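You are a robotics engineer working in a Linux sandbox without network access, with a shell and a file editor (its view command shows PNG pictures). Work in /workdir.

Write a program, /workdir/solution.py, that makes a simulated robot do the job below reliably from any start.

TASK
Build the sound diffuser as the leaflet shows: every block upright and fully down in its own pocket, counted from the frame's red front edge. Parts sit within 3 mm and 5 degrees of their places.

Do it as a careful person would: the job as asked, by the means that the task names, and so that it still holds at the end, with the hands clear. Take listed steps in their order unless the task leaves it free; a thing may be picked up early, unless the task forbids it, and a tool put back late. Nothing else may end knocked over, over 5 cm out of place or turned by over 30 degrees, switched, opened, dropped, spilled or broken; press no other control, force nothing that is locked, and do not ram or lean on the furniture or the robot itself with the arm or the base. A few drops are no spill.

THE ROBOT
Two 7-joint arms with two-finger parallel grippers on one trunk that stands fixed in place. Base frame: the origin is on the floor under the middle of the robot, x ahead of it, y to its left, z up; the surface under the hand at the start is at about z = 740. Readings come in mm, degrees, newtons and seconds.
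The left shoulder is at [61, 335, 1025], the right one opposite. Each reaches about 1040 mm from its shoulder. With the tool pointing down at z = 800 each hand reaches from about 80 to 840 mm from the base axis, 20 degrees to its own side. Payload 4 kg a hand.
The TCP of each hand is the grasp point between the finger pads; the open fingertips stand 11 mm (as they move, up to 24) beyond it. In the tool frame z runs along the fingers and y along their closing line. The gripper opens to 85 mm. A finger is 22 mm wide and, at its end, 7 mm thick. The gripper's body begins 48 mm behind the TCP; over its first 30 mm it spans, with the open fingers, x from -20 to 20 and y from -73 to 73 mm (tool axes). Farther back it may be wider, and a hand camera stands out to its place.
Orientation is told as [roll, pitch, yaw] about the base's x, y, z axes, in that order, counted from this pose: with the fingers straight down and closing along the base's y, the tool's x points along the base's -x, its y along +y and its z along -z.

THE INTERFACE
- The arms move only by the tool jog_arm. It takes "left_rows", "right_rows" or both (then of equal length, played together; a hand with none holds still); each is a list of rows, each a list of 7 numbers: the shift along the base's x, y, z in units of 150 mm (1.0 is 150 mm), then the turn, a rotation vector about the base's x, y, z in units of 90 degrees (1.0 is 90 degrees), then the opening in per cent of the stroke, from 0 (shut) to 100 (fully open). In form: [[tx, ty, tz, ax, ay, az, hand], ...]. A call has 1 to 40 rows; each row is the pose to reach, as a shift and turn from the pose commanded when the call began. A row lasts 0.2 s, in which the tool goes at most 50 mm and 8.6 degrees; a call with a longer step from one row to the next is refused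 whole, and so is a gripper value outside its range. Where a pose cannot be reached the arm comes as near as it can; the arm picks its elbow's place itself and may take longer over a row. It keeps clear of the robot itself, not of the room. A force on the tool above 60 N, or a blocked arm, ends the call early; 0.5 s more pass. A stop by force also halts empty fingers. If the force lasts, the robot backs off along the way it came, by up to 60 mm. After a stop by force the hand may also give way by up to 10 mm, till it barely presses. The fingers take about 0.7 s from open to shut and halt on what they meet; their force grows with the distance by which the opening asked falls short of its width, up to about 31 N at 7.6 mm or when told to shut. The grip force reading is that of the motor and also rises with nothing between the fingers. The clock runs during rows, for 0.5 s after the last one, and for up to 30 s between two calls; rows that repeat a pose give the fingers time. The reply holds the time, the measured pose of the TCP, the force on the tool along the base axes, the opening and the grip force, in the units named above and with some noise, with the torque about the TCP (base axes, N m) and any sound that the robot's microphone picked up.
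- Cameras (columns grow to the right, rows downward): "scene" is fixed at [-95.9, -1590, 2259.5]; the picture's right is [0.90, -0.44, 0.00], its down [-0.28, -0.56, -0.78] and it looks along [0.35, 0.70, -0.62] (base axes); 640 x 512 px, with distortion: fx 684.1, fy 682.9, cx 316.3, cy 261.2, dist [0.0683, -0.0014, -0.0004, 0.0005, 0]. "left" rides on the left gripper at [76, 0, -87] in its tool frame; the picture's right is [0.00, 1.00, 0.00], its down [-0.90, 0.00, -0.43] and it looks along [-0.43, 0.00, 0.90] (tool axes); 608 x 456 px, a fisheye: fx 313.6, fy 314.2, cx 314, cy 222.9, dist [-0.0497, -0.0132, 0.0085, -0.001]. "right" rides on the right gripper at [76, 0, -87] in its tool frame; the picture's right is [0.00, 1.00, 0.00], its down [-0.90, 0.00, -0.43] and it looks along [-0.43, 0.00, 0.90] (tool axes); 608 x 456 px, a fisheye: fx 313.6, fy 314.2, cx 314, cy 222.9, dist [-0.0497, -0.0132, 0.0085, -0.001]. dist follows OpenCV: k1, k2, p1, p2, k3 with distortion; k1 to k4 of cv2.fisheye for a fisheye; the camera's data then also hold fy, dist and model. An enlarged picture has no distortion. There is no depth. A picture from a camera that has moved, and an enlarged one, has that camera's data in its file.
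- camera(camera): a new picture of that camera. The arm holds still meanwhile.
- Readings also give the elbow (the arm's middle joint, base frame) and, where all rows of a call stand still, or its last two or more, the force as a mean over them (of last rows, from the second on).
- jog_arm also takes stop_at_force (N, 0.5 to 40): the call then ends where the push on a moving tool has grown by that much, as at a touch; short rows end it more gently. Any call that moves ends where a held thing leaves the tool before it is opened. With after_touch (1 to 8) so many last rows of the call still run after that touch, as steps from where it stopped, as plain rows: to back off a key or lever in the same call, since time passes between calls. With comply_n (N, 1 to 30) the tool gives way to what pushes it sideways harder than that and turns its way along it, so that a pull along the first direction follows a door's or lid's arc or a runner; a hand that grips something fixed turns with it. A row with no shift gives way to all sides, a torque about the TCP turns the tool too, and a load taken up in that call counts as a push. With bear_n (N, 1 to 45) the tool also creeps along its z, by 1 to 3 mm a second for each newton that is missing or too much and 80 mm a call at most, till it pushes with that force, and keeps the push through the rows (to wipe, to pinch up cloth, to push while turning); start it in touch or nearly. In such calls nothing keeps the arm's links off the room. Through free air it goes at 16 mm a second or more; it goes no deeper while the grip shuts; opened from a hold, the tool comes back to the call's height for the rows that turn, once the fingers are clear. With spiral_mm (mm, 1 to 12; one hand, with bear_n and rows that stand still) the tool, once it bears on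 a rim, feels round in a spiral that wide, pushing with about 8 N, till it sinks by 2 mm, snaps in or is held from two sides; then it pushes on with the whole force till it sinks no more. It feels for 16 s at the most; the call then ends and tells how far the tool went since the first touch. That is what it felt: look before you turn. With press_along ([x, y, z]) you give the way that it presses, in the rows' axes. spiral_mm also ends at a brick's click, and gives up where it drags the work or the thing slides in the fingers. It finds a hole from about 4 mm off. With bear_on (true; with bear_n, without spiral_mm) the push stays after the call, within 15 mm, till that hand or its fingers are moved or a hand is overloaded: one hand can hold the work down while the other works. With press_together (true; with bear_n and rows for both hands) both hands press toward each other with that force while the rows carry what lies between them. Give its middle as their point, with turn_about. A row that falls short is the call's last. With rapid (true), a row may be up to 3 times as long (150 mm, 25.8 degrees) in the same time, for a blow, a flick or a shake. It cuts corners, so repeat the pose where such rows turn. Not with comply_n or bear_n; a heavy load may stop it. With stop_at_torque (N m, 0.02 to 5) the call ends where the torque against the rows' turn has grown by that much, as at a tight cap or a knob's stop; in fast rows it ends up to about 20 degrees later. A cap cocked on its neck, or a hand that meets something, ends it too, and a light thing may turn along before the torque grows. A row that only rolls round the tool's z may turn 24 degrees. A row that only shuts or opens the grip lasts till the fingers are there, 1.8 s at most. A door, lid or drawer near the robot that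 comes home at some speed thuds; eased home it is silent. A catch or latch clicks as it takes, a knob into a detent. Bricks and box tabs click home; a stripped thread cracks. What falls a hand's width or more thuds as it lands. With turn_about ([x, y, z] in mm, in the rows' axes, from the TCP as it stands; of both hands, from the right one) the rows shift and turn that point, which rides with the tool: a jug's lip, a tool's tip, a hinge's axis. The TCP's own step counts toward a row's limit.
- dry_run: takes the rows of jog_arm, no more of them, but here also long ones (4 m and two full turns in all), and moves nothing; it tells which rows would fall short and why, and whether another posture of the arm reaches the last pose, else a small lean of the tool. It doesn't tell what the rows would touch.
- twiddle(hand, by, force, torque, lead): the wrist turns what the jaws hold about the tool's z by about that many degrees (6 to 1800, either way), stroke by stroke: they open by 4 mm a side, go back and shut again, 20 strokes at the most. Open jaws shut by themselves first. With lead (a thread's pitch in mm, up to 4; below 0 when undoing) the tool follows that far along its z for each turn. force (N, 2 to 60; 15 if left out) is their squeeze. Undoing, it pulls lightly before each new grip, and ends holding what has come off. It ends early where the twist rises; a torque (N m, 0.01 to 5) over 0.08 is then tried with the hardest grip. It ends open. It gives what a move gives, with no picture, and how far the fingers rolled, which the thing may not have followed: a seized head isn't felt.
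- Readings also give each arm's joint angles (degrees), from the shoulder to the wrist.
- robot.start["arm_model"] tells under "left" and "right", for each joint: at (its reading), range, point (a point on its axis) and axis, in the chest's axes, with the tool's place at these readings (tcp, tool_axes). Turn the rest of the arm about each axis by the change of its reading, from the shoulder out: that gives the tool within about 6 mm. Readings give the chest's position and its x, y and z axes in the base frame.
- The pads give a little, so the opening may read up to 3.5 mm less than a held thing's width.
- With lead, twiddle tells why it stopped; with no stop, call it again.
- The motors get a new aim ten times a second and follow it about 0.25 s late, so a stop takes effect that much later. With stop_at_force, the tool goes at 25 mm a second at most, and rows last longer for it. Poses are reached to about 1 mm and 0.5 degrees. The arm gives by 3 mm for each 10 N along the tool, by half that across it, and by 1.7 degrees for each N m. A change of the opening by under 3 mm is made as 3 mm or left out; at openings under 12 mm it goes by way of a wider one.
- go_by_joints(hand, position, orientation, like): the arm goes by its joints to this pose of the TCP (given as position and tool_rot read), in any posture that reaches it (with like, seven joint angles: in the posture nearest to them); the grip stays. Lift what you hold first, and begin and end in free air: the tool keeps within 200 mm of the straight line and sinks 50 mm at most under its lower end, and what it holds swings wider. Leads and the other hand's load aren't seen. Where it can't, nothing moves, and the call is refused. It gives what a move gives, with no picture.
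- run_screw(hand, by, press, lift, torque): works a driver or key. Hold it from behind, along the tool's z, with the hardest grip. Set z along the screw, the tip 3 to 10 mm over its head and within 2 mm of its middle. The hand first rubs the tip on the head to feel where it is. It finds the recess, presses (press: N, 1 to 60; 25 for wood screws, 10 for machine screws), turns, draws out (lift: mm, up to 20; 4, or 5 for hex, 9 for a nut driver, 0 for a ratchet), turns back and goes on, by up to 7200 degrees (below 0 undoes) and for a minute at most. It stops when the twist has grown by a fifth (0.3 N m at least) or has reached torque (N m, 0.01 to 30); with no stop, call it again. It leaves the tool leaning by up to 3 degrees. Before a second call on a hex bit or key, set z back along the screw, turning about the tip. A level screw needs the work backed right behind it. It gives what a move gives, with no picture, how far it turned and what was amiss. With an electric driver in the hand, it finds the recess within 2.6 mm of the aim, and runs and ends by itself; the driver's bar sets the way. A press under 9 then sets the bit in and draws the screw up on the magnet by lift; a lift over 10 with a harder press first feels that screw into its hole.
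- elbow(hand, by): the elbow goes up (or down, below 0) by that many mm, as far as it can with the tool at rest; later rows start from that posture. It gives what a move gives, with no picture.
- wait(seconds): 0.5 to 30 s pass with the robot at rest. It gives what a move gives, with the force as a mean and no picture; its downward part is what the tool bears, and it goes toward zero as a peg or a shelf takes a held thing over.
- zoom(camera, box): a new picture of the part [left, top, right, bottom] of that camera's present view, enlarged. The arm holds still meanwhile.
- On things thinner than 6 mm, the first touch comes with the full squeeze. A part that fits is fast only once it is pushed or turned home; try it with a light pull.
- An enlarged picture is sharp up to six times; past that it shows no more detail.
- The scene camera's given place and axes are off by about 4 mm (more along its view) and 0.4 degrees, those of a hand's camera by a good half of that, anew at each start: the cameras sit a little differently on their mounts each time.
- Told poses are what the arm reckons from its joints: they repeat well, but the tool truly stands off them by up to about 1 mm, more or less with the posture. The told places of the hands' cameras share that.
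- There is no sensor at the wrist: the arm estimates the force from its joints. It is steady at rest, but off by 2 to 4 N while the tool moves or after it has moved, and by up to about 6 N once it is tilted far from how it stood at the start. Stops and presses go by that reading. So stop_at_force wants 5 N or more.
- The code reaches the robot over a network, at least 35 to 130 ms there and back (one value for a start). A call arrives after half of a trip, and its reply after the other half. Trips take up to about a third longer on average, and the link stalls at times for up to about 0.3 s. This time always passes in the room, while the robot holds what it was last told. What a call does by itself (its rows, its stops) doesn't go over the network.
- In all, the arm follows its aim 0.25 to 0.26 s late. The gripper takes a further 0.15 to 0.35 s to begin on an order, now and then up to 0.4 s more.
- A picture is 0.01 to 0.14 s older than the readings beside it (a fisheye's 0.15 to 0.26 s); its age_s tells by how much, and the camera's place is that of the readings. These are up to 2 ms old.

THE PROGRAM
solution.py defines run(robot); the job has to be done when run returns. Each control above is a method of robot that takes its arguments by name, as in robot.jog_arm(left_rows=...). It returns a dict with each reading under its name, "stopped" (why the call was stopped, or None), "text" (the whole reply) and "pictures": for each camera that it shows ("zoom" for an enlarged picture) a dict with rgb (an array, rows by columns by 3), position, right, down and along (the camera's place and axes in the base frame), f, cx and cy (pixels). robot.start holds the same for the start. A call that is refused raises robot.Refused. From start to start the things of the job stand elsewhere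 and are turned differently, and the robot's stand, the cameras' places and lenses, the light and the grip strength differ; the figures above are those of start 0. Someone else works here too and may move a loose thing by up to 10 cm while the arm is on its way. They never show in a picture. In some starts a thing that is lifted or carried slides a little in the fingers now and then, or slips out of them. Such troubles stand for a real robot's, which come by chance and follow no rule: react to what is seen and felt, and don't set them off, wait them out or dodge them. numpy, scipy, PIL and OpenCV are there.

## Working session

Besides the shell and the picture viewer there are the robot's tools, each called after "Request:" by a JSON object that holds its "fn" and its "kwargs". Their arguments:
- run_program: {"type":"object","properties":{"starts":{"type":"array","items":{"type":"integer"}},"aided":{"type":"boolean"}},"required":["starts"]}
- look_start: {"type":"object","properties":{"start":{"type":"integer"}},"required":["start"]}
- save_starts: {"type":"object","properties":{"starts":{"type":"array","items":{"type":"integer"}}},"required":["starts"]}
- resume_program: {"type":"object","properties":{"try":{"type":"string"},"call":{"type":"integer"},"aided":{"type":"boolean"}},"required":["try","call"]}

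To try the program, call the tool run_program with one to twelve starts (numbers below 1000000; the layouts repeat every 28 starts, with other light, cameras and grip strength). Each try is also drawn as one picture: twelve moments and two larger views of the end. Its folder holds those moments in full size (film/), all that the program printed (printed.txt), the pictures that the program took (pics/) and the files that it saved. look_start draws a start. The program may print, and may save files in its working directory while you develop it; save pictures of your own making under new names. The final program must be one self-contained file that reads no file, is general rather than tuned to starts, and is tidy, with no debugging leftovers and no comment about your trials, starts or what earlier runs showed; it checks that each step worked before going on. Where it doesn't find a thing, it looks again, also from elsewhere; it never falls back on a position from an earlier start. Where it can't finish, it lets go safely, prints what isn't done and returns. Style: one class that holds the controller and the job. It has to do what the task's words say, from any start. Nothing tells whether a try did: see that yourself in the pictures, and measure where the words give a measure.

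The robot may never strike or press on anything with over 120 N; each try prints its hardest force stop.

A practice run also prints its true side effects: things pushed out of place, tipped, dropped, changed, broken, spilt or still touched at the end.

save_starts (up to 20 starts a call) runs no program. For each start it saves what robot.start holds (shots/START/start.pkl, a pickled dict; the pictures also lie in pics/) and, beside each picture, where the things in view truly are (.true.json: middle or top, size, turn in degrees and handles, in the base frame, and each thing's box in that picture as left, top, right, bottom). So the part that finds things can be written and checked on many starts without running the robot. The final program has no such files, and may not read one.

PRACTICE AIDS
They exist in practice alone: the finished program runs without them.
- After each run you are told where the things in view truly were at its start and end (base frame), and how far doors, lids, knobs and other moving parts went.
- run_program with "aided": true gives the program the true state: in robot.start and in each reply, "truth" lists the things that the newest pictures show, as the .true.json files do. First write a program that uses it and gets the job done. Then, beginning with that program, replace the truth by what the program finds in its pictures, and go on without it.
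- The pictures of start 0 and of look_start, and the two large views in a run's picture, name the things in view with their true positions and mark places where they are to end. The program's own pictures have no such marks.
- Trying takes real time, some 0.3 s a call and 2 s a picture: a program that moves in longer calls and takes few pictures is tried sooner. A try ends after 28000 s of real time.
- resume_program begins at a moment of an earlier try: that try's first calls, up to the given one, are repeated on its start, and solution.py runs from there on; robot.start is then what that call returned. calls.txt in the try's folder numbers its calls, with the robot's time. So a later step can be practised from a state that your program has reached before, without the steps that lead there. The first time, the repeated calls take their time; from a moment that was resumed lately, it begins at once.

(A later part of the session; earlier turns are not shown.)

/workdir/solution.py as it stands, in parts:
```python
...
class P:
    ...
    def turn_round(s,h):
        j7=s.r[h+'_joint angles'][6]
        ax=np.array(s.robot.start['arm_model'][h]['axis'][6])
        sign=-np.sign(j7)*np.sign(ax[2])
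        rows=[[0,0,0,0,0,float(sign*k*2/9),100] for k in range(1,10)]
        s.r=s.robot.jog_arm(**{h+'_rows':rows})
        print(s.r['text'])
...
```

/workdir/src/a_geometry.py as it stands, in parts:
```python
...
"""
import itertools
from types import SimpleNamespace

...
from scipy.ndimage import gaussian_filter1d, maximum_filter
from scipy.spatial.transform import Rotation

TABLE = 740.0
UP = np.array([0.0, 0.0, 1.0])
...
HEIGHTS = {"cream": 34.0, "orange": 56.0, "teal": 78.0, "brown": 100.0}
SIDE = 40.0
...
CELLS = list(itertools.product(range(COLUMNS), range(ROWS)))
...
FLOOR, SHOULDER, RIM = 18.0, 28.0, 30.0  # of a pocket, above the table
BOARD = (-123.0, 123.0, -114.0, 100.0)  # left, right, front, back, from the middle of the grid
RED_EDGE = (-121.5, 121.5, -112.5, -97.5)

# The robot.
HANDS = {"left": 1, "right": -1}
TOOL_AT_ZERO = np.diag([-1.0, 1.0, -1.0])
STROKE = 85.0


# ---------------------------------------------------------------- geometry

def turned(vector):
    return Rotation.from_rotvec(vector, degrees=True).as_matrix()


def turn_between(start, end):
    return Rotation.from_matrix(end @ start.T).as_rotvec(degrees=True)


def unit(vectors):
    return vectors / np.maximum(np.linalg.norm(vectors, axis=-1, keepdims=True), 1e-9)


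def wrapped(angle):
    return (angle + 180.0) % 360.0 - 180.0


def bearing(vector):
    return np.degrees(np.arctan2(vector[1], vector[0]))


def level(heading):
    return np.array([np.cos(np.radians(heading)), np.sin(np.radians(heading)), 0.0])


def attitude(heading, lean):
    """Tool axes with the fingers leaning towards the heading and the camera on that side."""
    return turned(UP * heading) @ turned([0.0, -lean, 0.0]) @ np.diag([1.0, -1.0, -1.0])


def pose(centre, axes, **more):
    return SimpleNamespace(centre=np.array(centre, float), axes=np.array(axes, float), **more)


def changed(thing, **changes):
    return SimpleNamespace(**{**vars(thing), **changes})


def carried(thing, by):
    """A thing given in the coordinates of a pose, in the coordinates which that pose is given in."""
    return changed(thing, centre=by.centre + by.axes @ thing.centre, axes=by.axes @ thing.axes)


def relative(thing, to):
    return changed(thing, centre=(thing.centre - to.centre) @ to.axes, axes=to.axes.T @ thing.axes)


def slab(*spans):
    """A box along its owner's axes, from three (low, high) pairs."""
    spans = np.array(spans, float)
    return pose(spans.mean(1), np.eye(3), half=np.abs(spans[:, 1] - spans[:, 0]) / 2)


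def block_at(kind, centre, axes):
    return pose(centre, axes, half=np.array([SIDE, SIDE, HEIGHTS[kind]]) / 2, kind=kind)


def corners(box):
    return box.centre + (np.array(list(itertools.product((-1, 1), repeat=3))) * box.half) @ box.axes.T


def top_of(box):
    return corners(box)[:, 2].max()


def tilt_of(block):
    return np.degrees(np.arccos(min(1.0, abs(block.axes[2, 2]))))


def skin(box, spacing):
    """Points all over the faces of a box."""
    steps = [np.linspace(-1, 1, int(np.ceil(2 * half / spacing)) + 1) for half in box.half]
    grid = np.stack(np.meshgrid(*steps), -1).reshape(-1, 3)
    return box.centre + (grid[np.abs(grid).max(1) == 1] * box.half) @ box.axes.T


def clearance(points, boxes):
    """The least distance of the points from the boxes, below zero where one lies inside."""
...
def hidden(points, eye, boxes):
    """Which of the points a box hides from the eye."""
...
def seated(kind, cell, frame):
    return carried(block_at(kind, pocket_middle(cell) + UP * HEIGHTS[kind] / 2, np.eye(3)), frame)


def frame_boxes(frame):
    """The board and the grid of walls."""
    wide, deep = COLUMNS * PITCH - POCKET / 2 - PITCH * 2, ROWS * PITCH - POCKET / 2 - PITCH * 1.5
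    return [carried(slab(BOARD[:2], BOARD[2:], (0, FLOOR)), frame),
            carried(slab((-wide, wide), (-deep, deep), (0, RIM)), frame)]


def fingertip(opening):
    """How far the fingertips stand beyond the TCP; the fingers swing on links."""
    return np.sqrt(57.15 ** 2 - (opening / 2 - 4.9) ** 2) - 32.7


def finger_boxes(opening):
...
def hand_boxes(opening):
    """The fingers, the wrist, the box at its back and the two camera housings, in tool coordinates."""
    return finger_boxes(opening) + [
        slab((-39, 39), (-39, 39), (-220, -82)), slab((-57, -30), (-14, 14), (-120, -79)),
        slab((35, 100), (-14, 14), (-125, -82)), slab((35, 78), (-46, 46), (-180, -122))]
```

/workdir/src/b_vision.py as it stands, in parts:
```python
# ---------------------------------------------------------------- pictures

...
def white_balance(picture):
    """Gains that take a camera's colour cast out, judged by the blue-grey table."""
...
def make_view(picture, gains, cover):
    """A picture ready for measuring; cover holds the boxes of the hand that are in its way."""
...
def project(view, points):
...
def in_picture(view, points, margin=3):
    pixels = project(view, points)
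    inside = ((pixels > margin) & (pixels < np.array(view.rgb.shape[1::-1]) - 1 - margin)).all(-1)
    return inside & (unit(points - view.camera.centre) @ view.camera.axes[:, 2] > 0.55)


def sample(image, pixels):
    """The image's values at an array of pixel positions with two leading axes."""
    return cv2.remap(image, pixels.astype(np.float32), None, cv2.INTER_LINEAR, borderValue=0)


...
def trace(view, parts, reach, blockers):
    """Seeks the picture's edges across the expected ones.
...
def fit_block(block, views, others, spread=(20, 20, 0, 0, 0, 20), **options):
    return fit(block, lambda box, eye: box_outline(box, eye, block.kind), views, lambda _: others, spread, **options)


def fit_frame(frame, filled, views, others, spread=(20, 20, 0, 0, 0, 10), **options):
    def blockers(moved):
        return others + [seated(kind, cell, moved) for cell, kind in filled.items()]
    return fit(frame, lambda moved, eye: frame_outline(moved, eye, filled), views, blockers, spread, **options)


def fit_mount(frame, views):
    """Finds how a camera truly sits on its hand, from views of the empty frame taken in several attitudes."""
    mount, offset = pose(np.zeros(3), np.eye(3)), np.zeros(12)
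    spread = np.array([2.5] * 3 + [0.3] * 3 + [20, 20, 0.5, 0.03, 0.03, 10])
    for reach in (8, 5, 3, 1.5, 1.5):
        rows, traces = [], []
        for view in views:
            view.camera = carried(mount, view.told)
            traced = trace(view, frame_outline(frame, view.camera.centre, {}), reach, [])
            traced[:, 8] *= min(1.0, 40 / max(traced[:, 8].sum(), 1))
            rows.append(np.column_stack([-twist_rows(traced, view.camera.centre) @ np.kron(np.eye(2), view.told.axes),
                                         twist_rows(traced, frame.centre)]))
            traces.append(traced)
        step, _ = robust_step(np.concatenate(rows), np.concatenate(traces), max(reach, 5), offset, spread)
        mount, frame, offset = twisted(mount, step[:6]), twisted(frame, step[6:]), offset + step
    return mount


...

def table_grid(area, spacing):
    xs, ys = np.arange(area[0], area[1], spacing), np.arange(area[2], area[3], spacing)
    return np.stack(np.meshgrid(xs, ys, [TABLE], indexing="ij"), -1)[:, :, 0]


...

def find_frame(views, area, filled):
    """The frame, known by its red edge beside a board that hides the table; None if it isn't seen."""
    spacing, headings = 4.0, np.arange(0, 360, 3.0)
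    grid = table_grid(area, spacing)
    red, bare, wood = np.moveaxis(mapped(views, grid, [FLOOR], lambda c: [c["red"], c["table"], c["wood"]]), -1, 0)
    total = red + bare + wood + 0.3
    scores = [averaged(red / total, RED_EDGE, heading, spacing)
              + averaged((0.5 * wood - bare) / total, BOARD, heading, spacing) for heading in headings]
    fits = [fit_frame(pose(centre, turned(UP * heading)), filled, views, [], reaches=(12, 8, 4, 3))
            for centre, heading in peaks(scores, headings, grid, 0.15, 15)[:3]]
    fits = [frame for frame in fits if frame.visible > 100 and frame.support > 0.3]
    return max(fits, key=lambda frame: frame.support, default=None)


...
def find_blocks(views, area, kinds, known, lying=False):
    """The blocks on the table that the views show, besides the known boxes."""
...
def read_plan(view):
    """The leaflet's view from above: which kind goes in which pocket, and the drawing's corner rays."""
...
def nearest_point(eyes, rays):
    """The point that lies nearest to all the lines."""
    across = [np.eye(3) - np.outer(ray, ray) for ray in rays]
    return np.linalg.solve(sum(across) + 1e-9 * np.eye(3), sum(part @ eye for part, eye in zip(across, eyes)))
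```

```bash
cd /workdir && cat > src/c_planning.py <<'E'
# ---------------------------------------------------------------- grips and paths

def grip_on(kind, lean):
    """The tool's pose in the coordinates of a block whose top it grips, shallow enough to clear lower blocks."""
    axes = attitude(0, lean)
    depth = 18 - 10 * abs(axes[0, 2])
    tip = np.array([depth / 2 * np.tan(np.radians(lean)), 0, HEIGHTS[kind] / 2 - depth])
    return pose(tip - fingertip(SIDE) * axes[:, 2], axes)


def alike(block):
    """The eight poses in which a block fills the same space."""
    return [changed(block, axes=block.axes @ turned(UP * 90 * quarter) @ turned([180 * flip, 0, 0]))
            for flip in range(2) for quarter in range(4)]


def nearest_alike(block, axes):
    return max(alike(block), key=lambda other: np.trace(other.axes.T @ axes))


def shifted(thing, by):
    return changed(thing, centre=thing.centre + by)


def apart(one, other):
    """The distance and the angle between two poses."""
    return np.linalg.norm(one.centre - other.centre), np.linalg.norm(turn_between(one.axes, other.axes))


@functools.cache
def hand_skin(opening):
    return np.concatenate([skin(box, 5.0) for box in hand_boxes(opening)])


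def hand_clearance(tool, opening, boxes):
    """The room between the hand and the boxes, counted up to 25 mm."""
    points = tool.centre + hand_skin(opening) @ tool.axes.T
    least = min(25.0, points[:, 2].min() - TABLE)
    for box in boxes:
        extent = np.abs(box.axes) @ box.half + least
        near = points[(np.abs(points - box.centre) < extent).all(1)]
        if len(near):
            least = min(least, clearance(near, [box]))
    return least


def line(start, end, step):
    """Poses from one tool pose to another, with heading and lean changing evenly and never across the back."""
    first, last = (Rotation.from_matrix(tool.axes @ attitude(0, 0)).as_euler("ZYX", degrees=True)
                   for tool in (start, end))
    count = int(np.ceil(max(1, np.linalg.norm(end.centre - start.centre) / step, np.linalg.norm(last - first) / 7)))
    return [pose(start.centre + share * (end.centre - start.centre),
                 Rotation.from_euler("ZYX", first + share * (last - first), degrees=True).as_matrix() @ attitude(0, 0))
            for share in np.arange(1, count + 1) / count]


def square_box(view, points, size):
    """A square part of a view round the points, for an enlarged picture."""
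    middle = project(view, points).mean(0)
    corner = np.clip(middle - size / 2, 0, np.array(view.rgb.shape[1::-1]) - size).astype(int)
    return [int(value) for value in (*corner, *(corner + size))]


def leaflet_box(readings):
    """The space that the leaflet takes, from where its plan was seen."""
    front_left, back_left, back_right, front_right = (
        nearest_point([seen.eye for seen in readings], [seen.rays[corner] for seen in readings]) for corner in range(4))
    right = level(bearing(back_right + front_right - back_left - front_left))
    normal = unit(np.cross(right, back_left + back_right - front_left - front_right))
    middle = (front_left + back_left + back_right + front_right) / 4
    return carried(slab(*LEAFLET), pose(middle, np.column_stack([right, np.cross(normal, right), normal])))


E
cat > src/d_controller.py <<'E'
# ---------------------------------------------------------------- the controller

class DiffuserBuilder:
    """Drives the arms, keeps track of the frame and the blocks, and does the job."""

    def __init__(self, robot):
        start = robot.start
        self.robot = robot
        self.reading = start
        self.shoulder = {hand: np.array(start["chest position"])
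                         + np.array(start["arm_model"][hand]["point"][1]) @ np.array(start["chest axes"])
                         for hand in HANDS}
        self.gains = {hand: white_balance(start["pictures"][hand]) for hand in HANDS}
        self.mount = dict.fromkeys(HANDS, ORIGIN)  # how each camera truly sits, from its told pose
        self.aim = {hand: self.tool(hand) for hand in HANDS}  # the commanded poses
        self.opening = dict.fromkeys(HANDS, STROKE)
        self.hand = "left"  # the hand at work
        self.held = None  # its block, in tool coordinates
        self.unreachable = []  # pairs of a hand and a tool pose
        self.frame = None
        self.plan = {}
        self.leaflet = []
        self.loose = []
        self.filled = {}
        self.last_seen = None  # where a missing block is sought first

    # ------------------------------------------------------------ what stands on the table

    def seated_blocks(self):
        return [seated(kind, cell, self.frame) for cell, kind in self.filled.items()]

    def things(self, but=None):
        board = frame_boxes(self.frame) + self.seated_blocks() if self.frame else []
        return board + self.leaflet + [block for block in self.loose if block is not but]

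    def held_block(self):
        return [carried(self.held, self.tool())] if self.held else []

    def ceiling(self):
        """The height above which the hand and its block move freely."""
        blocks = self.loose + self.seated_blocks()
        return max([TABLE + max(HEIGHTS.values())] + [top_of(block) for block in blocks]) + HEADROOM

    def missing(self):
        """How many blocks of each kind are unaccounted for."""
        known = [block.kind for block in self.loose + self.held_block()] + list(self.filled.values())
        return {kind: list(self.plan.values()).count(kind) - known.count(kind) for kind in HEIGHTS}

    def forget(self, block):
        self.loose = [other for other in self.loose if other is not block]

    # ------------------------------------------------------------ moving

    def tool(self, hand=None):
        hand = hand or self.hand
        turn = Rotation.from_euler("xyz", self.reading[f"{hand}_tool_rot"], degrees=True)
        return pose(self.reading[f"{hand}_position"], turn.as_matrix() @ TOOL_AT_ZERO)

    def width(self):
        return self.reading[f"{self.hand}_opening"]

    def rows(self, path):
        aim, opening = self.aim[self.hand], 100 * self.opening[self.hand] / STROKE
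        rows = [np.r_[(stop.centre - aim.centre) / 150, turn_between(aim.axes, stop.axes) / 90, opening] for stop in path]
        return {f"{self.hand}_rows": np.array(rows).tolist()}

    def play(self, path, **options):
        self.reading = self.robot.jog_arm(**self.rows(path), **options)
        if self.reading["stopped"]: dbg("stopped", self.reading["stopped"][:150], self.tool().centre)  # DBG
        self.aim[self.hand] = self.tool() if self.reading["stopped"] else path[-1]
        return not self.reading["stopped"]

    def move(self, *goals, step=45):
        """Goes through free air and lets the arm come to rest; tells whether it arrived."""
        path = [stop for start, end in zip((self.aim[self.hand], *goals), goals) for stop in line(start, end, step)]
        parts = np.array_split(np.array(path), np.ceil(len(path) / 14))
        parts[-1] = [*parts[-1], path[-1], path[-1]]
        if not all(self.play(part) for part in parts):
            return False
        distance, angle = apart(self.tool(), path[-1])
        if distance > 4 or angle > 2.5:
            dbg("short", self.hand, path[-1].centre, distance, angle, self.reading[f"{self.hand}_joint angles"])  # DBG
            self.aim[self.hand] = self.tool()
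            return False
        return True

    def feel(self, goal, step=20):
        """Goes straight down to the goal unless it meets something; returns how far above the goal it ended."""
        start = self.aim[self.hand]
        if not self.play(line(start, goal, step), stop_at_force=TOUCH) and apart(self.tool(), start)[1] < 1.5:
            share = (start.centre[2] - self.tool().centre[2]) / (start.centre[2] - goal.centre[2])
            self.aim[self.hand] = changed(goal, centre=start.centre + share * (goal.centre - start.centre))
        return self.tool().centre[2] - goal.centre[2]

    def set_fingers(self, opening):
        self.opening[self.hand] = opening
        self.play([self.aim[self.hand]] * 2)

    def load(self):
        """The boxes of the hand and of what it holds, in tool coordinates."""
        return hand_boxes(SIDE) + ([self.held] if self.held else [])

    def above(self, tool):
        """The pose straight above a tool pose from which the hand can travel."""
        lowest = min(corners(carried(box, tool))[:, 2].min() for box in self.load())
        return shifted(tool, UP * max(0.0, self.ceiling() - lowest))

    def rise(self):
        """Goes straight up to the height for travel, if the hand is lower."""
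        for _ in range(3):
            goal = self.above(self.aim[self.hand])
            if goal.centre[2] < self.aim[self.hand].centre[2] + 3 or self.move(goal, step=25):
                break

    def route(self, start, goal):
        """Corners of a way to the goal that leads over all blocks and in front of the leaflet."""
        points = np.concatenate([skin(box, 30) for box in self.load()])
        for back in (0, 60, 120, 200):
            middle = line(start, goal, 1000)
            middle = changed(middle[len(middle) // 2], centre=(start.centre + goal.centre) / 2 - [back, 0, 0])
            stops = [start, middle, goal] if back else [start, goal]
            path = [stop for one, two in zip(stops, stops[1:]) for stop in line(one, two, 40)]
            lift = UP * max(self.above(stop).centre[2] - stop.centre[2] for stop in path)
            if all(clearance(stop.centre + lift + points @ stop.axes.T, self.leaflet) > 15 for stop in path[:-1]):
                break
        return stops[1:] if lift[2] < 5 else [shifted(stop, lift) for stop in stops] + [goal]

    def travel(self, goal):
        """Goes over everything to the goal, or to the pose above it; tells whether it arrived."""
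        self.rise()
        goal = self.above(goal)
        if self.move(*self.route(self.aim[self.hand], goal)):
            return True
        if self.reading["stopped"]:
            return False
        return self.change_posture(goal)

    def change_posture(self, goal):
        """Takes the arm by its joints to well above a pose that its present posture doesn't reach."""
        high = shifted(goal, UP * 60)
        self.move(shifted(self.aim[self.hand], UP * 60))
        angles = Rotation.from_matrix(high.axes @ TOOL_AT_ZERO).as_euler("xyz", degrees=True)
        try:
            self.reading = self.robot.go_by_joints(hand=self.hand, position=high.centre.tolist(),
                                                   orientation=angles.tolist())
        except self.robot.Refused:
            return False
        self.aim[self.hand] = self.tool()
        return not self.reading["stopped"] and self.move(goal)

    def park(self):
        self.travel(pose(PARKING * [1, HANDS[self.hand], 1], attitude(0, 25)))

    def use(self, hand):
        if hand != self.hand:
            self.park()
            self.hand = hand

    def turn_cameras_forward(self):
        """Turns each hand half round, the way that its last joint has room for."""
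        for self.hand, side in HANDS.items():
            start = self.aim[self.hand]
            ready = changed(start, centre=np.array([450.0, 420.0 * side, 1030.0]))
            self.play([changed(stop, axes=start.axes) for stop in line(start, ready, 40)])
            joint = self.reading[f"{self.hand}_joint angles"][6]
            way = -np.sign(joint * self.robot.start["arm_model"][self.hand]["axis"][6][2])
            self.play([changed(ready, axes=turned(UP * way * angle) @ ready.axes) for angle in range(20, 181, 20)])

    # ------------------------------------------------------------ looking

    def look(self, box=None):
        """A picture from the working hand, or an enlarged part of it."""
        hand = self.hand
        self.reading = self.robot.zoom(camera=hand, box=box) if box else self.robot.camera(camera=hand)
        cover = [carried(part, self.tool()) for part in finger_boxes(self.width())]
        view = make_view(self.reading["pictures"]["zoom" if box else hand], self.gains[hand], cover)
        view.hand, view.camera = hand, carried(self.mount[hand], view.told)
        return view

    def survey(self, places, height=1010.0):
        """Views from above these places, each by the nearer hand."""
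        views = []
        for x, y in sorted(places, key=lambda place: (place[1] > 0) != (self.hand == "left")):
            self.use("left" if y > 0 else "right")
            self.travel(pose([x, y, height], attitude(0, 30)))
            views.append(self.look())
        return views

    def survey_table(self, round_number):
        """Views of the whole table, from other places in each round."""
        shift = (0, 45, -45)[round_number % 3]
        return self.survey([(x + shift, side * (y - shift)) for side in HANDS.values()
                            for x, y in ((420, 450), (420, 170), (610, 170), (610, 450))])

    def calibrate(self):
        """Measures on the empty frame how the working hand's camera sits."""
        side, views = HANDS[self.hand], []
        outward = bearing(self.frame.centre - self.shoulder[self.hand])
        for swing, lean, height in ((0, 35, 935), (-55, 25, 900), (55, 25, 900), (15 * side, 15, 890)):
            heading = outward + swing
            goal = pose([*(self.frame.centre - level(heading) * (15 + lean))[:2], height], attitude(heading, lean))
            while self.strain(self.hand, goal) == np.inf and goal.centre[0] > 400:
                goal = shifted(goal, -15 * level(outward))
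            self.travel(goal)
            views.append(self.look(WIDE_ZOOM))
        self.mount[self.hand] = fit_mount(self.frame, views)
        self.frame = fit_frame(self.frame, {}, views, [])
        dbg("mount", self.hand, self.mount[self.hand].centre, turn_between(np.eye(3), self.mount[self.hand].axes), self.frame.support)  # DBG

    def read_leaflet(self):
        """Reads the plan from several places till two readings agree, and notes where the leaflet stands."""
        readings = []
        for back, aside, lean in ((40, -110, 45), (40, 60, 45), (110, -20, 50), (0, -160, 40), (100, 120, 50), (0, 0, 55)):
            self.travel(pose([self.frame.centre[0] - back, self.frame.centre[1] + aside, 1000], attitude(0, lean)))
            seen = read_plan(self.look(LEAFLET_ZOOM)) or read_plan(self.look(WIDE_ZOOM))
            dbg("plan", seen and (seen.sureness, ["".join(seen.plan[c, r][0] for c in range(5)) for r in (3, 2, 1, 0)]))  # DBG
            if seen:
                readings.append(seen)
                agreeing = [other for other in readings if other.plan == seen.plan]
                if len(agreeing) > 1:
                    self.plan, self.leaflet = seen.plan, [leaflet_box(agreeing)]
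                    return
        raise RuntimeError("the leaflet's plan could not be read")

    def prepare(self):
        """Finds the frame, measures the cameras, reads the leaflet and finds the blocks."""
        self.turn_cameras_forward()
        for round_number in range(3):
            views = self.survey_table(round_number)
            self.frame = find_frame(views, FRAME_AREA, {})
            if self.frame:
                break
        else:
            raise RuntimeError("the frame was not found")
        dbg("frame", self.frame.centre, bearing(self.frame.axes[:, 0]), self.frame.support)  # DBG
        for hand in sorted(HANDS, key=lambda other: other != self.hand):
            self.use(hand)
            self.calibrate()
        self.read_leaflet()
        dbg("leaflet", self.leaflet[0].centre, self.leaflet[0].axes[:, 2])  # DBG
        for view in views:
            view.camera = carried(self.mount[view.hand], view.told)
        self.add_blocks(views, TABLE_AREA, upright=True)

    def locate_frame(self, views):
        """Measures the frame anew, seeking it if it has been moved; tells whether the views show it."""
        others = self.loose + self.held_block()
        frame = fit_frame(self.frame, self.filled, views, others, spread=(10, 10, 1, 0.1, 0.1, 5))
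        if not frame_shown(frame, self.filled, views, others):
            dbg("frame not shown", frame.support, frame.visible)  # DBG
            frame = find_frame(views, area_round(self.frame.centre, 320), self.filled, others)
            if not frame or not frame_shown(frame, self.filled, views, others):
                return False
        self.frame = pose(frame.centre, turned(UP * bearing(frame.axes[:, 0])))
        return True

    def track(self, block, views):
        """Measures a loose block anew; it is forgotten, and None returned, if the views show that it isn't there."""
        others = self.things(but=block) + self.held_block()
        fitted = refit_block(block, views, others)
        if fitted.visible < 25:
            return block
        self.forget(block)
        if fitted.support > 0.5 and colour_share(fitted, block.kind, views, others) > 0.6:
            block = fitted
        elif colour_share(block, block.kind, views, others) < 0.8:
            dbg("gone", block.kind, block.centre, fitted.support, fitted.visible, colour_share(block, block.kind, views, others))  # DBG
            self.last_seen = block.centre
            return None
        self.loose.append(block)
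        return block

    def is_seated(self, block, cell):
        place = seated(self.plan[cell], cell, self.frame)
        distance, angle = apart(nearest_alike(block, place.axes), place)
        return block.kind == place.kind and distance < 3 and angle < 5

    def check_seats(self, cells, views):
        """Takes the pockets off the list of filled ones whose blocks the views show not to be home."""
        for cell in cells:
            kind = self.filled.pop(cell)
            others = self.things()[2:] + self.held_block()
            block = fit_block(seated(kind, cell, self.frame), views, others + frame_boxes(self.frame),
                              spread=(3, 3, 3, 1, 1, 3), reaches=(3, 2, 1.5))
            if len(cells) == 1: dbg("  seat", relative(block, seated(kind, cell, self.frame)).centre, block.support, block.visible)  # DBG
            if block.visible < 15 or (block.support > 0.45 and self.is_seated(block, cell)):
                self.filled[cell] = kind
            else:
                dbg("unseated", cell, kind, relative(block, seated(kind, cell, self.frame)).centre, block.support, block.visible)  # DBG
                self.last_seen = block.centre

    def add_blocks(self, views, area, upright=False):
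        """Finds the missing blocks that the views show in the area."""
        for cell in set(CELLS) - set(self.filled):
            if self.missing()[self.plan[cell]] > 0 and not upright:
                block = fit_block(seated(self.plan[cell], cell, self.frame), views, self.things(),
                                  spread=(3, 3, 3, 1, 1, 3), reaches=(3, 2, 1.5))
                if (block.support > 0.5 and block.visible > 25 and self.is_seated(block, cell)
                        and colour_share(block, block.kind, views, self.things()) > 0.7):
                    self.filled[cell] = block.kind
        kinds = [kind for kind, count in self.missing().items() if count > 0]
        for block in find_blocks(views, area, kinds, self.things(), lying=not upright):
            if self.missing()[block.kind] > 0:
                self.loose.append(block)
                if not upright: dbg("found", block.kind, block.centre, tilt_of(block), block.support)  # DBG
        dbg("missing", self.missing())  # DBG

    def review(self, views, area):
        """Brings all that is known up to date with these views."""
        if self.locate_frame(views):
            self.check_seats(list(self.filled), views)
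        for block in list(self.loose):
            self.track(block, views)
        self.add_blocks(views, area)

    def search(self):
        """Seeks the missing blocks, first round the place where one was last seen and then on the whole table."""
        for round_number in range(3):
            if max(self.missing().values()) <= 0:
                return
            if round_number == 0 and self.last_seen is not None:
                x, y = np.clip(self.last_seen[:2] - [40, 0], [450, -480], [660, 480])
                views = self.survey([(x - 70, y - 90), (x + 50, y - 90), (x + 50, y + 90), (x - 70, y + 90)], height=960)
                self.review(views, area_round(self.last_seen, 300))
            else:
                self.review(self.survey_table(round_number), TABLE_AREA)

    # ------------------------------------------------------------ choosing the next move

    def strain(self, hand, tool):
        """How awkward a tool pose is for an arm; infinite where the arm can't take it."""
        arm = tool.centre - WRIST * tool.axes[:, 2] - self.shoulder[hand]
        length, swing = np.linalg.norm(arm), wrapped(bearing(tool.axes[:, 0]) - bearing(arm))
        refused = any(hand == other and np.less(apart(tool, failed), (15, 5)).all() for other, failed in self.unreachable)
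        if refused or not 320 < length < 715 or arm[0] < 120 or abs(swing) > 105 or tool.axes[2, 2] > -0.55:
            return np.inf
        return (max(0.0, length - 620) / 80) ** 2 + (swing / 100) ** 2

    def approaches(self, place, grip, openings, but=None):
        """For each hand, its best way to have this grip on a block at the place: tool pose, opening and cost."""
        things, top, best = self.things(but), self.ceiling() + HEIGHTS[place.kind], {}
        for block in alike(place):
            tool = carried(grip, block)
            lifted = changed(tool, centre=np.array([*tool.centre[:2], top]))
            strains = {hand: self.strain(hand, tool) + self.strain(hand, lifted) for hand in HANDS}
            if min(strains.values()) == np.inf:
                continue
            shut = hand_clearance(tool, SIDE, things)
            for opening in openings:
                room = min(shut, hand_clearance(tool, opening, things))
                for hand, strain in strains.items():
                    cost = strain + 6 / room + (openings[0] - opening) / 8 if room > 2 else np.inf
                    if cost < (best[hand].cost if hand in best else np.inf):
                        best[hand] = SimpleNamespace(tool=tool, opening=opening, cost=cost)
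                if room >= min(shut, 12):
                    break
        return best

    def ways(self, place, openings, but=None):
        """The approaches to a place by hand and lean."""
        return {(hand, lean): way for lean in LEANS
                for hand, way in self.approaches(place, grip_on(place.kind, lean), openings, but).items()}

    def transfer(self, block, picks, puts, cell=None):
        """The cheapest move that takes a block and puts it down with the same hand and grip, or None."""
        moves = [SimpleNamespace(block=block, cell=cell, hand=hand, lean=lean, pick=pick, put=puts[hand, lean],
                                 cost=pick.cost + puts[hand, lean].cost + ((lean - 18) / 22) ** 2)
                 for (hand, lean), pick in picks.items() if (hand, lean) in puts]
        return min(moves, key=lambda move: move.cost, default=None)

    def spare_spots(self, kind, near):
        """Free places on the table for a block, the nearest first."""
        things = self.things()
        for spot in sorted(table_grid(SPARE_AREA, 40).reshape(-1, 3), key=lambda spot: np.linalg.norm(spot - near)):
            block = block_at(kind, spot + UP * HEIGHTS[kind] / 2, np.eye(3))
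            if clearance(skin(block, 20), things) > 35:
                yield block

    def detour(self, block, picks, pockets):
        """A move of a block to a free place from which it can go on to one of the pockets, if any are given."""
        for spot in itertools.islice(self.spare_spots(block.kind, SPARE_MIDDLE if pockets else block.centre), 25):
            ways = self.ways(spot, PICK_OPENINGS[:1])
            move = self.transfer(block, picks, ways)
            if move and (not pockets or any(self.transfer(spot, ways, puts) for puts in pockets)):
                return changed(move, spot=spot)
        return None

    def choose(self, kind, cells):
        """The next move: a block straight to its pocket, else to a handier place, else a neighbour out of its way."""
        blocks = [block for block in self.loose if block.kind == kind]
        picks = [self.ways(block, PICK_OPENINGS, but=block) for block in blocks]
        pockets = [self.ways(seated(kind, cell, self.frame), [RELEASE]) for cell in cells]
        moves = [[self.transfer(block, ways, puts, cell) for cell, puts in zip(cells, pockets)]
                 for block, ways in zip(blocks, picks)]
        if not blocks or not any(pockets):
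            return None
        pairs = zip(*linear_sum_assignment([[move.cost if move else 100 for move in row] for row in moves]))
        direct = [moves[i][j] for i, j in pairs if moves[i][j]]
        if direct:
            return min(direct, key=lambda move: move.cost + 3 * (move.hand != self.hand))
        for block, ways in zip(blocks, picks):
            move = ways and self.detour(block, ways, pockets)
            if move:
                return move
        for block in blocks:
            for other in sorted(self.loose, key=lambda other: apart(other, block)[0])[1:5]:
                ways = self.ways(other, PICK_OPENINGS, but=other)
                move = ways and apart(other, block)[0] < 150 and self.detour(other, ways, [])
                if move:
                    return move
        return None

    def rehearse(self, move):
        """Asks the robot whether the arm can follow a move, and notes the pose that it can't reach."""
        top, path = self.ceiling() + HEIGHTS[move.block.kind], [self.aim[self.hand]]
        for tool in (move.pick.tool, move.put.tool):
            lifted = changed(tool, centre=np.array([*tool.centre[:2], top]))
            path += [*line(path[-1], lifted, 150)[::-3][::-1], tool, lifted]
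            reply = self.robot.dry_run(**self.rows(path[1:]))
            if f"{self.hand} hand would fall short" in reply:
                dbg("rehearse", reply["text"][:200], tool.centre, bearing(tool.axes[:, 0]), move.lean)  # DBG
                self.unreachable.append((self.hand, tool))
                return False
        return True

    # ------------------------------------------------------------ picking up

    def pick(self, move):
        """Looks at the move's block and its neighbours, grips it and lifts it; tells whether it is held."""
        self.opening[self.hand] = move.pick.opening
        if not self.travel(move.pick.tool):
            self.unreachable.append((self.hand, move.pick.tool))
            return False
        view = self.look()
        block = self.track(move.block, [view])
        neighbours = [other for other in self.loose if other is not block and apart(other, move.block)[0] < 200]
        if not all([block] + [self.track(other, [view]) for other in neighbours]):
            return False
        if apart(block, self.frame)[0] < 280:
            self.locate_frame([view])
        way = self.approaches(block, grip_on(block.kind, move.lean), PICK_OPENINGS, but=block).get(self.hand)
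        dbg("  look", block.centre - move.block.centre, block.support, block.visible, way and way.opening)  # DBG
        if not way or not np.less(apart(way.tool, move.pick.tool), (25, 15)).all():
            return False

        self.opening[self.hand] = way.opening
        if self.move(self.above(way.tool)) and self.feel(way.tool) < 3:
            self.play([way.tool] * 2)
            close = refit_block(block, [self.look(GRIP_ZOOM)], self.things(but=block))
            dbg("  close", close.centre - block.centre, apart(close, block)[1], close.support, close.visible)  # DBG
            if close.support > 0.5 and np.less(apart(close, block), (4, 8)).all():
                self.set_fingers(0.0)
                if abs(self.width() - SIDE) < 3.5:
                    self.forget(block)
                    self.held = squeezed(relative(close, self.tool()))
                    self.rise()
                    return self.holding()
                dbg("  width", self.width())  # DBG
                self.set_fingers(way.opening)
        self.rise()
        self.forget(block)
        self.last_seen = block.centre
        return False

    def holding(self, view=None):
        """Checks by the fingers, and in a picture if one is given, that the block is held, and measures how."""
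        if self.held and self.width() > SIDE - 5 and view:
            block = fit_held(self.held_block()[0], self.tool(), view)
            dbg("  held", relative(block, self.tool()).centre - self.held.centre, turn_between(self.held.axes, relative(block, self.tool()).axes), block.support, block.visible)  # DBG
            if block.support > 0.4:
                self.held = relative(block, self.tool())
        if self.held and self.width() <= SIDE - 5:
            dbg("DROPPED", self.held.kind, self.tool().centre, self.width())  # DBG
            self.held, self.last_seen = None, self.tool().centre
            self.opening[self.hand] = PICK_OPENINGS[0]
        return self.held is not None

    # ------------------------------------------------------------ putting down

    def way_to(self, place):
        """The working hand's approach with its block to a place, or None."""
        return self.approaches(place, relative(ORIGIN, self.held), [RELEASE]).get(self.hand)

    def tool_for(self, place):
        """The tool pose that brings the held block to a place by the least turn."""
        return carried(relative(ORIGIN, self.held), nearest_alike(place, self.held_block()[0].axes))

    def release(self):
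        self.held = None
        self.set_fingers(RELEASE)
        self.rise()

    def set_down(self, spot=None):
        """Stands the held block on a free place of the table."""
        spots = itertools.chain([spot] if spot else [], self.spare_spots(self.held.kind, SPARE_MIDDLE))
        for spot in itertools.islice(spots, 40):
            way = self.way_to(spot)
            arrived = way and self.travel(shifted(way.tool, -45 * level(bearing(way.tool.axes[:, 0]))))
            view = self.look() if arrived else None
            if not self.holding(view):
                return
            patch = changed(spot, centre=np.array([*spot.centre[:2], TABLE]), half=np.array([32, 32, 0.5]))
            if not arrived or colour_share(patch, "table", [view], self.things() + self.held_block()) < 0.7:
                continue
            goal = self.tool_for(spot)
            if self.move(self.above(goal)) and self.feel(shifted(goal, -UP)) < 8 and self.holding():
                self.release()
                self.loose.append(spot)
                return
            self.rise()
            if not self.holding():
                return
        raise RuntimeError("no free place was reached to put a block down")

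    def line_up(self, place, offset):
        """Brings the held block's foot over the pocket, allowing for how the tool truly stands."""
        self.move(shifted(self.tool_for(place), offset), step=10)
        for _ in range(2):
            block = nearest_alike(self.held_block()[0], place.axes)
            miss = (place.centre + offset - block.centre + block.axes[:, 2] * block.half[2]) * [1, 1, 0]
            if np.abs(miss).max() < 0.55:
                break
            self.move(shifted(self.aim[self.hand], miss))
        dbg("  miss", miss)  # DBG

    def insert(self, cell):
        """From just over the rim, measures, aims and lowers the held block; tells whether it went home."""
        kind = self.held.kind
        for along, aside in NUDGES:
            view = self.look(POCKET_ZOOM)
            if not self.holding(view):
                return False
            frame = fit_frame(self.frame, self.filled, [view], self.loose + self.held_block(),
                              spread=(1, 1, 0.7, 0, 0, 0.2), reaches=(3, 2, 1.5))
            dbg("  low", relative(frame, self.frame).centre, apart(frame, self.frame)[1], frame.support, frame.visible, frame.errors[:2])  # DBG
            if frame.support < 0.3 and frame.visible > 40:
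                return False
            self.frame = pose(frame.centre, frame.axes)
            place, heading = seated(kind, cell, self.frame), bearing(self.tool().axes[:, 0])
            self.line_up(place, along * level(heading) + aside * level(heading + 90) + UP * OVER_RIM)
            over = self.aim[self.hand]
            self.feel(shifted(over, -UP * (OVER_RIM + 1)), step=2)
            gap = corners(self.held_block()[0])[:, 2].min() - place.centre[2] + place.half[2]
            dbg("  insert", along, aside, "gap", gap, self.reading[f"{self.hand}_ft_force"])  # DBG
            if gap < 5:
                return self.holding()
            self.move(over, step=10)
        return False

    def place(self, cell):
        """Carries the held block to its pocket and seats it; where that fails, it goes back on the table."""
        kind = self.held.kind
        for _ in range(4):
            way = self.way_to(seated(kind, cell, self.frame))
            if not way:
                break
            before = self.frame
            arrived = self.travel(shifted(way.tool, -45 * level(bearing(way.tool.axes[:, 0]))))
            view = self.look()
            if not self.holding(view):
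                return
            if not arrived:
                self.unreachable.append((self.hand, way.tool))
                continue
            if not self.locate_frame([view]):
                self.travel(shifted(self.aim[self.hand], [-80, 0, 50]))
                self.locate_frame([view, self.look()])
                continue
            dbg("  hover", relative(self.frame, before).centre, apart(self.frame, before)[1])  # DBG
            goal = self.tool_for(seated(kind, cell, self.frame))
            if apart(self.frame, before)[0] > 15 or hand_clearance(goal, SIDE, self.things()) < 0.5:
                continue
            over = shifted(goal, UP * OVER_RIM)
            if self.move(self.above(goal)) and self.feel(over) < 3 and self.play([over] * 2) and self.insert(cell):
                self.release()
                self.filled[cell] = kind
                view = self.look()
                self.locate_frame([view])
                self.check_seats([cell], [view])
                return
            self.rise()
            if not self.holding():
                return
        self.set_down()

    # ------------------------------------------------------------ the job

    def fill(self, kind):
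        """One step of the leaflet: all blocks of a kind into their pockets."""
        for _ in range(MOVES_PER_KIND):
            self.search()
            cells = [cell for cell in CELLS if self.plan[cell] == kind and cell not in self.filled]
            move = cells and self.choose(kind, cells)
            if not move:
                return
            dbg(int(self.reading["clock"]), kind, move.block.centre, "->", move.cell, move.hand, move.lean, round(bearing(move.pick.tool.axes[:, 0])), round(bearing(move.put.tool.axes[:, 0])), move.cost)  # DBG
            self.use(move.hand)
            if self.rehearse(move) and self.pick(move):
                if move.cell:
                    self.place(move.cell)
                else:
                    self.set_down(move.spot)

    def inspect(self):
        """Looks at the finished frame from two sides."""
        x, y = self.frame.centre[:2]
        views = []
        for aside in (-70, 70):
            self.travel(pose([x - 70, y + aside, 940], attitude(0, 35)))
            views.append(self.look(WIDE_ZOOM))
        if self.locate_frame(views):
            self.check_seats(list(self.filled), views)

    def build(self):
        self.prepare()
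        for _ in range(2):
            for kind in HEIGHTS:
                self.fill(kind)
            self.inspect()
            if len(self.filled) == len(CELLS):
                break

    def leave(self):
        """Lets go of what is held, low over the table if no place is found for it, and takes the hands away."""
        if self.held:
            try:
                self.set_down()
            except RuntimeError:
                self.feel(shifted(self.aim[self.hand], UP * (TABLE - corners(self.held_block()[0])[:, 2].min())))
                self.release()
        self.park()

    def run(self):
        try:
            self.build()
        except (RuntimeError, self.robot.Refused) as reason:
            print(f"Stopped: {reason}.")
            dbg(traceback.format_exc())  # DBG
        self.leave()
        empty = [f"column {column + 1}, row {row + 1}" for column, row in CELLS if (column, row) not in self.filled]
        print(f"Not done: no block is seated in {'; '.join(empty)}." if empty else "All blocks are seated.")


def run(robot):
    DiffuserBuilder(robot).run()
E
python3 - <<'E'
import re
p='/workdir/src/a_geometry.py'; s=open(p).read()
s=s.replace("import itertools\n","import functools\nimport itertools\n").replace("from scipy.spatial","from scipy.optimize import linear_sum_assignment\nfrom scipy.spatial")
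s=s.replace('''RED_EDGE = (-121.5, 121.5, -112.5, -97.5)
''','''RED_EDGE = (-121.5, 121.5, -112.5, -97.5)
LEAFLET = ((-345, 95), (-95, 245), (-8, 8))  # rightward, upward and outward from the middle of its plan
''')
s=s.replace('''STROKE = 85.0
''','''STROKE = 85.0
WRIST = 309.5  # from the TCP
PARKING = np.array([380.0, 520.0, 1020.0])  # of the left hand
WIDE_ZOOM, LEAFLET_ZOOM = [76, 0, 532, 456], [154, 0, 474, 240]
GRIP_ZOOM, POCKET_ZOOM = [204, 110, 424, 330], [164, 70, 464, 370]

# The work. Areas are given as least and greatest x, then y.
TABLE_AREA, FRAME_AREA, SPARE_AREA = (250, 1000, -780, 780), (280, 950, -450, 450), (380, 760, -440, 450)
SPARE_MIDDLE = np.array([480.0, 0.0, TABLE])
LEANS = (18, 25, 33, 40, 46, 52, 8, -10, -38, -46)  # of the fingers, from the block's axis
PICK_OPENINGS, RELEASE = (62.0, 54.0, 48.0), 52.0
HEADROOM = 18.0
OVER_RIM = RIM - FLOOR + 5  # how far above its seat a block is lined up
TOUCH = 9.0  # newtons
NUDGES = ((0, 0), (0, 0), (1.3, 0), (-1.3, 0), (0, 1.3), (0, -1.3))  # aims tried at a pocket, ahead and to the left
MOVES_PER_KIND = 25
''')
s=s.replace('''def changed(thing''','''ORIGIN = pose(np.zeros(3), np.eye(3))


def changed(thing''')
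s=s.rstrip('\n')+'\n\n\n'
open(p,'w').write(s)
p='/workdir/src/b_vision.py'; s=open(p).read()
s=s.replace('''def fit_mount(frame, views):''','''def refit_block(block, views, others):
    """Fits a block near where it was: along the table if it rests flat on it, else in all directions."""
    flat = np.abs(block.axes[2]).max() > 0.999 and corners(block)[:, 2].min() < TABLE + 2
    return fit_block(block, views, others, (10, 10, 0, 0, 0, 10) if flat else (5, 5, 3, 4, 4, 5))


def fit_held(block, tool, view):
    """Fits a held block, which can slide and swivel between the pads; a swivel counts only where it is plain."""
    options = dict(views=[view], others=[], basis=tool.axes)
    swivelled = fit_block(block, spread=(10, 0.7, 10, 0.2, 12, 0.2), reaches=(9, 6, 3, 1.5), **options)
    if np.linalg.norm(turn_between(block.axes, swivelled.axes)) > 0.7 + 2 * swivelled.errors[4]:
        return swivelled
    return fit_block(changed(block, centre=swivelled.centre), spread=(5, 0.7, 5, 0.1, 0.15, 0.2), reaches=(3, 1.5), **options)


def colour_share(box, colour, views, others):
    """How much of what the views can see of a box has the colour; 1 if they see too little of it."""
    points = skin(changed(box, half=np.maximum(box.half - 4, 0.5)), 6)
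    values = []
    for view in views:
        seen = points[in_picture(view, points) & ~hidden(points, view.camera.centre, others + view.cover)]
        if len(seen):
            values += list(sample(view.colours[colour], project(view, seen)[None])[0])
    return np.mean(values) if len(values) > 15 else 1.0


def frame_shown(frame, filled, views, others):
    """Whether the views bear out a fitted frame by its edges, its red edge and the colours of its blocks."""
    blocks = [seated(kind, cell, frame) for cell, kind in filled.items()]
    red = carried(slab(RED_EDGE[:2], RED_EDGE[2:], (FLOOR, FLOOR + 1)), frame)
    shares = [colour_share(block, block.kind, views, others + [other for other in blocks if other is not block])
              for block in blocks]
    return (frame.visible > 40 and frame.support > 0.45 and np.mean(shares or 1) > 0.6
            and colour_share(red, "red", views, others + blocks + frame_boxes(frame)[1:]) > 0.35)


def fit_mount(frame, views):''')
s=s.replace("mount, offset = pose(np.zeros(3), np.eye(3)), np.zeros(12)","mount, offset = ORIGIN, np.zeros(12)")
s=s.replace("def find_frame(views, area, filled):","def find_frame(views, area, filled, others=()):").replace("filled, views, [], reaches=(12, 8, 4, 3))","filled, views, list(others), reaches=(12, 8, 4, 3))")
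s=s.replace('''def table_grid(''','''def area_round(point, reach):
    return point[0] - reach, point[0] + reach, point[1] - reach, point[1] + reach


def table_grid(''')
s=s.rstrip('\n')+'\n\n\n'
open(p,'w').write(s)
p='/workdir/src/c_planning.py'; s=open(p).read()
s=s.replace('''def square_box(view, points, size):
    """A square part of a view round the points, for an enlarged picture."""
    middle = project(view, points).mean(0)
    corner = np.clip(middle - size / 2, 0, np.array(view.rgb.shape[1::-1]) - size).astype(int)
    return [int(value) for value in (*corner, *(corner + size))]


''','')
s=s.replace('''def shifted(''','''def squeezed(block):
    """A block in tool coordinates once the pads have centred it; its z points to the gripped end."""
    axis = unit(block.axes[:, 2] * [1, 0, 1]) * -np.sign(block.axes[2, 2])
    return block_at(block.kind, block.centre * [1, 0, 1], np.column_stack([np.cross([0, 1, 0], axis), [0, 1, 0], axis]))


def shifted(''')
open(p,'w').write(s)
E
cat > src/z_dev.py <<'E'


# ---- development wrapper
import pickle, traceback, time
np.set_printoptions(suppress=True, precision=2, linewidth=200)
_LOG = open("debug.txt", "w")
def dbg(*a):
    print(*[round(float(x), 2) if isinstance(x, (float, np.floating)) else x for x in a], file=_LOG, flush=True)
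class _Proxy:
    def __init__(s, robot):
        s._r = robot; s.start = robot.start; s.Refused = robot.Refused; s.f = open("log.pkl", "wb"); s.n = 0
        s._put("start", {}, robot.start)
    def _put(s, name, kw, r):
        r = dict(r)
        if r.get("pictures"):
            r["pictures"] = {k: {**p, "rgb": cv2.imencode(".png", p["rgb"])[1]} for k, p in r["pictures"].items()}
        pickle.dump((name, kw, r), s.f); s.f.flush()
    def __getattr__(s, name):
        def call(**kw):
            s.n += 1
            try: r = getattr(s._r, name)(**kw)
            except s.Refused as e:
                s._put(name, kw, {"refused": str(e)}); raise
            s._put(name, kw, r)
            if name in ("camera", "zoom"): _LOG.write(f"[{s.n}]")
            return r
        return call
def run(robot):
    t0 = time.time()
    b = DiffuserBuilder(_Proxy(robot))
    try: b.run()
    except Exception: dbg(traceback.format_exc()); print(traceback.format_exc()[-600:])
    print("clock", b.reading["clock"], "real", round(time.time() - t0))
E
cat > build.py <<'E'
import sys,re
parts=['a_geometry','b_vision','c_planning','d_controller']
def source(dev):
    s=''.join(open(f'/workdir/src/{p}.py').read() for p in parts)
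    if not dev: s=''.join(l for l in s.splitlines(True) if not l.rstrip().endswith('# DBG'))
    return s
if __name__=='__main__':
    dev=len(sys.argv)>1
    s=source(dev)
    if dev:
        s+=open('/workdir/src/z_dev.py').read()
        for f in sys.argv[2:]: s+='\n'+open(f).read()
    open('/workdir/solution.py','w').write(s); compile(s,'solution.py','exec'); print(len(s.splitlines()),'lines')
E
python3 build.py dev; python3 --version; python3 -m pyflakes solution.py 2>&1 | head
```

```text
1351 lines
Python 3.13.15
python3.13: No module named pyflakes
```

```bash
cd /workdir && grep -h "dry_run" runs/*/calls.txt | head; grep -h "fall short\|would" runs/*/printed.txt | cut -c1-260 | head; python3 - <<'E'
p='/workdir/src/d_controller.py'; s=open(p).read()
s=s.replace("self.play([changed(stop, axes=start.axes) for stop in line(start, ready, 40)])","self.move(ready)")
s=s.replace("for angle in range(20, 181, 20)])","for angle in range(20, 161, 20)])")
s=s.replace('''            if f"{self.hand} hand would fall short" in reply:''','''            if "row" in str(reply.get(f"{self.hand} hand would fall short")):''')
open(p,'w').write(s)
E
python3 build.py dev
```

```text
7 1.3 s dry_run
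{'stopped': None, 'text': 'left hand would fall short: row 2, 3, 4 (row 2: joint 4 at its end (1 is at the shoulder); short by 22.0 mm and 0.0 degrees; no clear posture reaches the last pose from here)', 'left hand would fall short': 'row 2, 3, 4 (row 2: joint
1351 lines
```

Request:
{"fn": "run_program", "kwargs": {"starts": [2], "aided": true}}

```text
start 2: the program crashed; ended at 13 s after 6 calls; force stops 0; side effects: none; picture: runs/007_start2/film.png
truly, at the start (base frame, mm): diffuser frame middle [537.0, 33.0, 755.0], turned -94.0 degrees; cream diffuser block middle [415.0, 209.0, 757.0], turned -76.0 degrees; cream diffuser block middle [432.0, -389.0, 757.0], turned 135.0 degrees; cream diffuser block middle [585.0, 479.0, 757.0], turned -105.0 degrees; cream diffuser block middle [498.0, -251.0, 757.0], turned -83.0 degrees; orange diffuser block middle [403.0, -230.0, 768.0], turned -124.0 degrees; orange diffuser block middle [498.0, -155.0, 768.0], turned -94.0 degrees; cream diffuser block middle [500.0, 338.0, 757.0], turned -104.0 degrees; orange diffuser block middle [480.0, 204.0, 768.0], turned -4.0 degrees; orange diffuser block middle [589.0, -150.0, 768.0], turned -79.0 degrees; teal diffuser block middle [627.0, 330.0, 779.0], turned 175.0 degrees; teal diffuser block middle [594.0, 224.0, 779.0], turned -92.0 degrees; orange diffuser block middle [568.0, -231.0, 768.0], turned -103.0 degrees; teal diffuser block middle [608.0, 396.0, 779.0], turned -92.0 degrees; teal diffuser block middle [693.0, -367.0, 779.0], turned -88.0 degrees; teal diffuser block middle [596.0, -293.0, 779.0], turned -88.0 degrees
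truly, at the end (base frame, mm): diffuser frame middle [537.0, 33.0, 755.0], turned -94.0 degrees; cream diffuser block middle [415.0, 209.0, 757.0], turned -76.0 degrees; cream diffuser block middle [432.0, -389.0, 757.0], turned 135.0 degrees; cream diffuser block middle [585.0, 479.0, 757.0], turned -105.0 degrees; cream diffuser block middle [498.0, -251.0, 757.0], turned -83.0 degrees; orange diffuser block middle [403.0, -230.0, 768.0], turned -124.0 degrees; orange diffuser block middle [498.0, -155.0, 768.0], turned -94.0 degrees; cream diffuser block middle [500.0, 338.0, 757.0], turned -104.0 degrees; orange diffuser block middle [480.0, 204.0, 768.0], turned -4.0 degrees; orange diffuser block middle [589.0, -150.0, 768.0], turned -79.0 degrees; teal diffuser block middle [627.0, 330.0, 779.0], turned 175.0 degrees; teal diffuser block middle [594.0, 224.0, 779.0], turned -92.0 degrees; orange diffuser block middle [568.0, -231.0, 768.0], turned -103.0 degrees; teal diffuser block middle [608.0, 396.0, 779.0], turned -92.0 degrees; teal diffuser block middle [693.0, -367.0, 779.0], turned -88.0 degrees; teal diffuser block middle [596.0, -293.0, 779.0], turned -88.0 degrees
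((420, 450), (420, 170), (610, 170), (610, 450))])
                        ^^^^^^^^^^^^^^^^^^^^^^^^^^^^^^^^^^^^^^^^^^^^^^^^^^^^^^^^^^^^^^
  File "solution.py", line 859, in survey
    views.append(self.look())
                 ~~~~~~~~~^^
  File "solution.py", line 848, in look
    cover = [carried(part, self.tool()) for part in finger_boxes(self.width())]
                                                                 ~~~~~~~~~~^^
  File "solution.py", line 733, in width
    return self.reading[f"{self.hand}_opening"]
           ~~~~~~~~~~~~^^^^^^^^^^^^^^^^^^^^^^^^
KeyError: 'right_opening'

Traceback (most recent call last):
  File "solution.py", line 1351, in run
    print("clock", b.reading["clock"], "real", round(time.time() - t0))
                   ~~~~~~~~~^^^^^^^^^
KeyError: 'clock'
```

```bash
cd /workdir && python3 - <<'E'
p='/workdir/src/d_controller.py'; s=open(p).read()
s=s.replace("        self.reading = self.robot.zoom(camera=hand","        reply = self.robot.zoom(camera=hand").replace('make_view(self.reading["pictures"]','make_view(reply["pictures"]')
open(p,'w').write(s)
E
python3 build.py dev
```

```text
1351 lines
```

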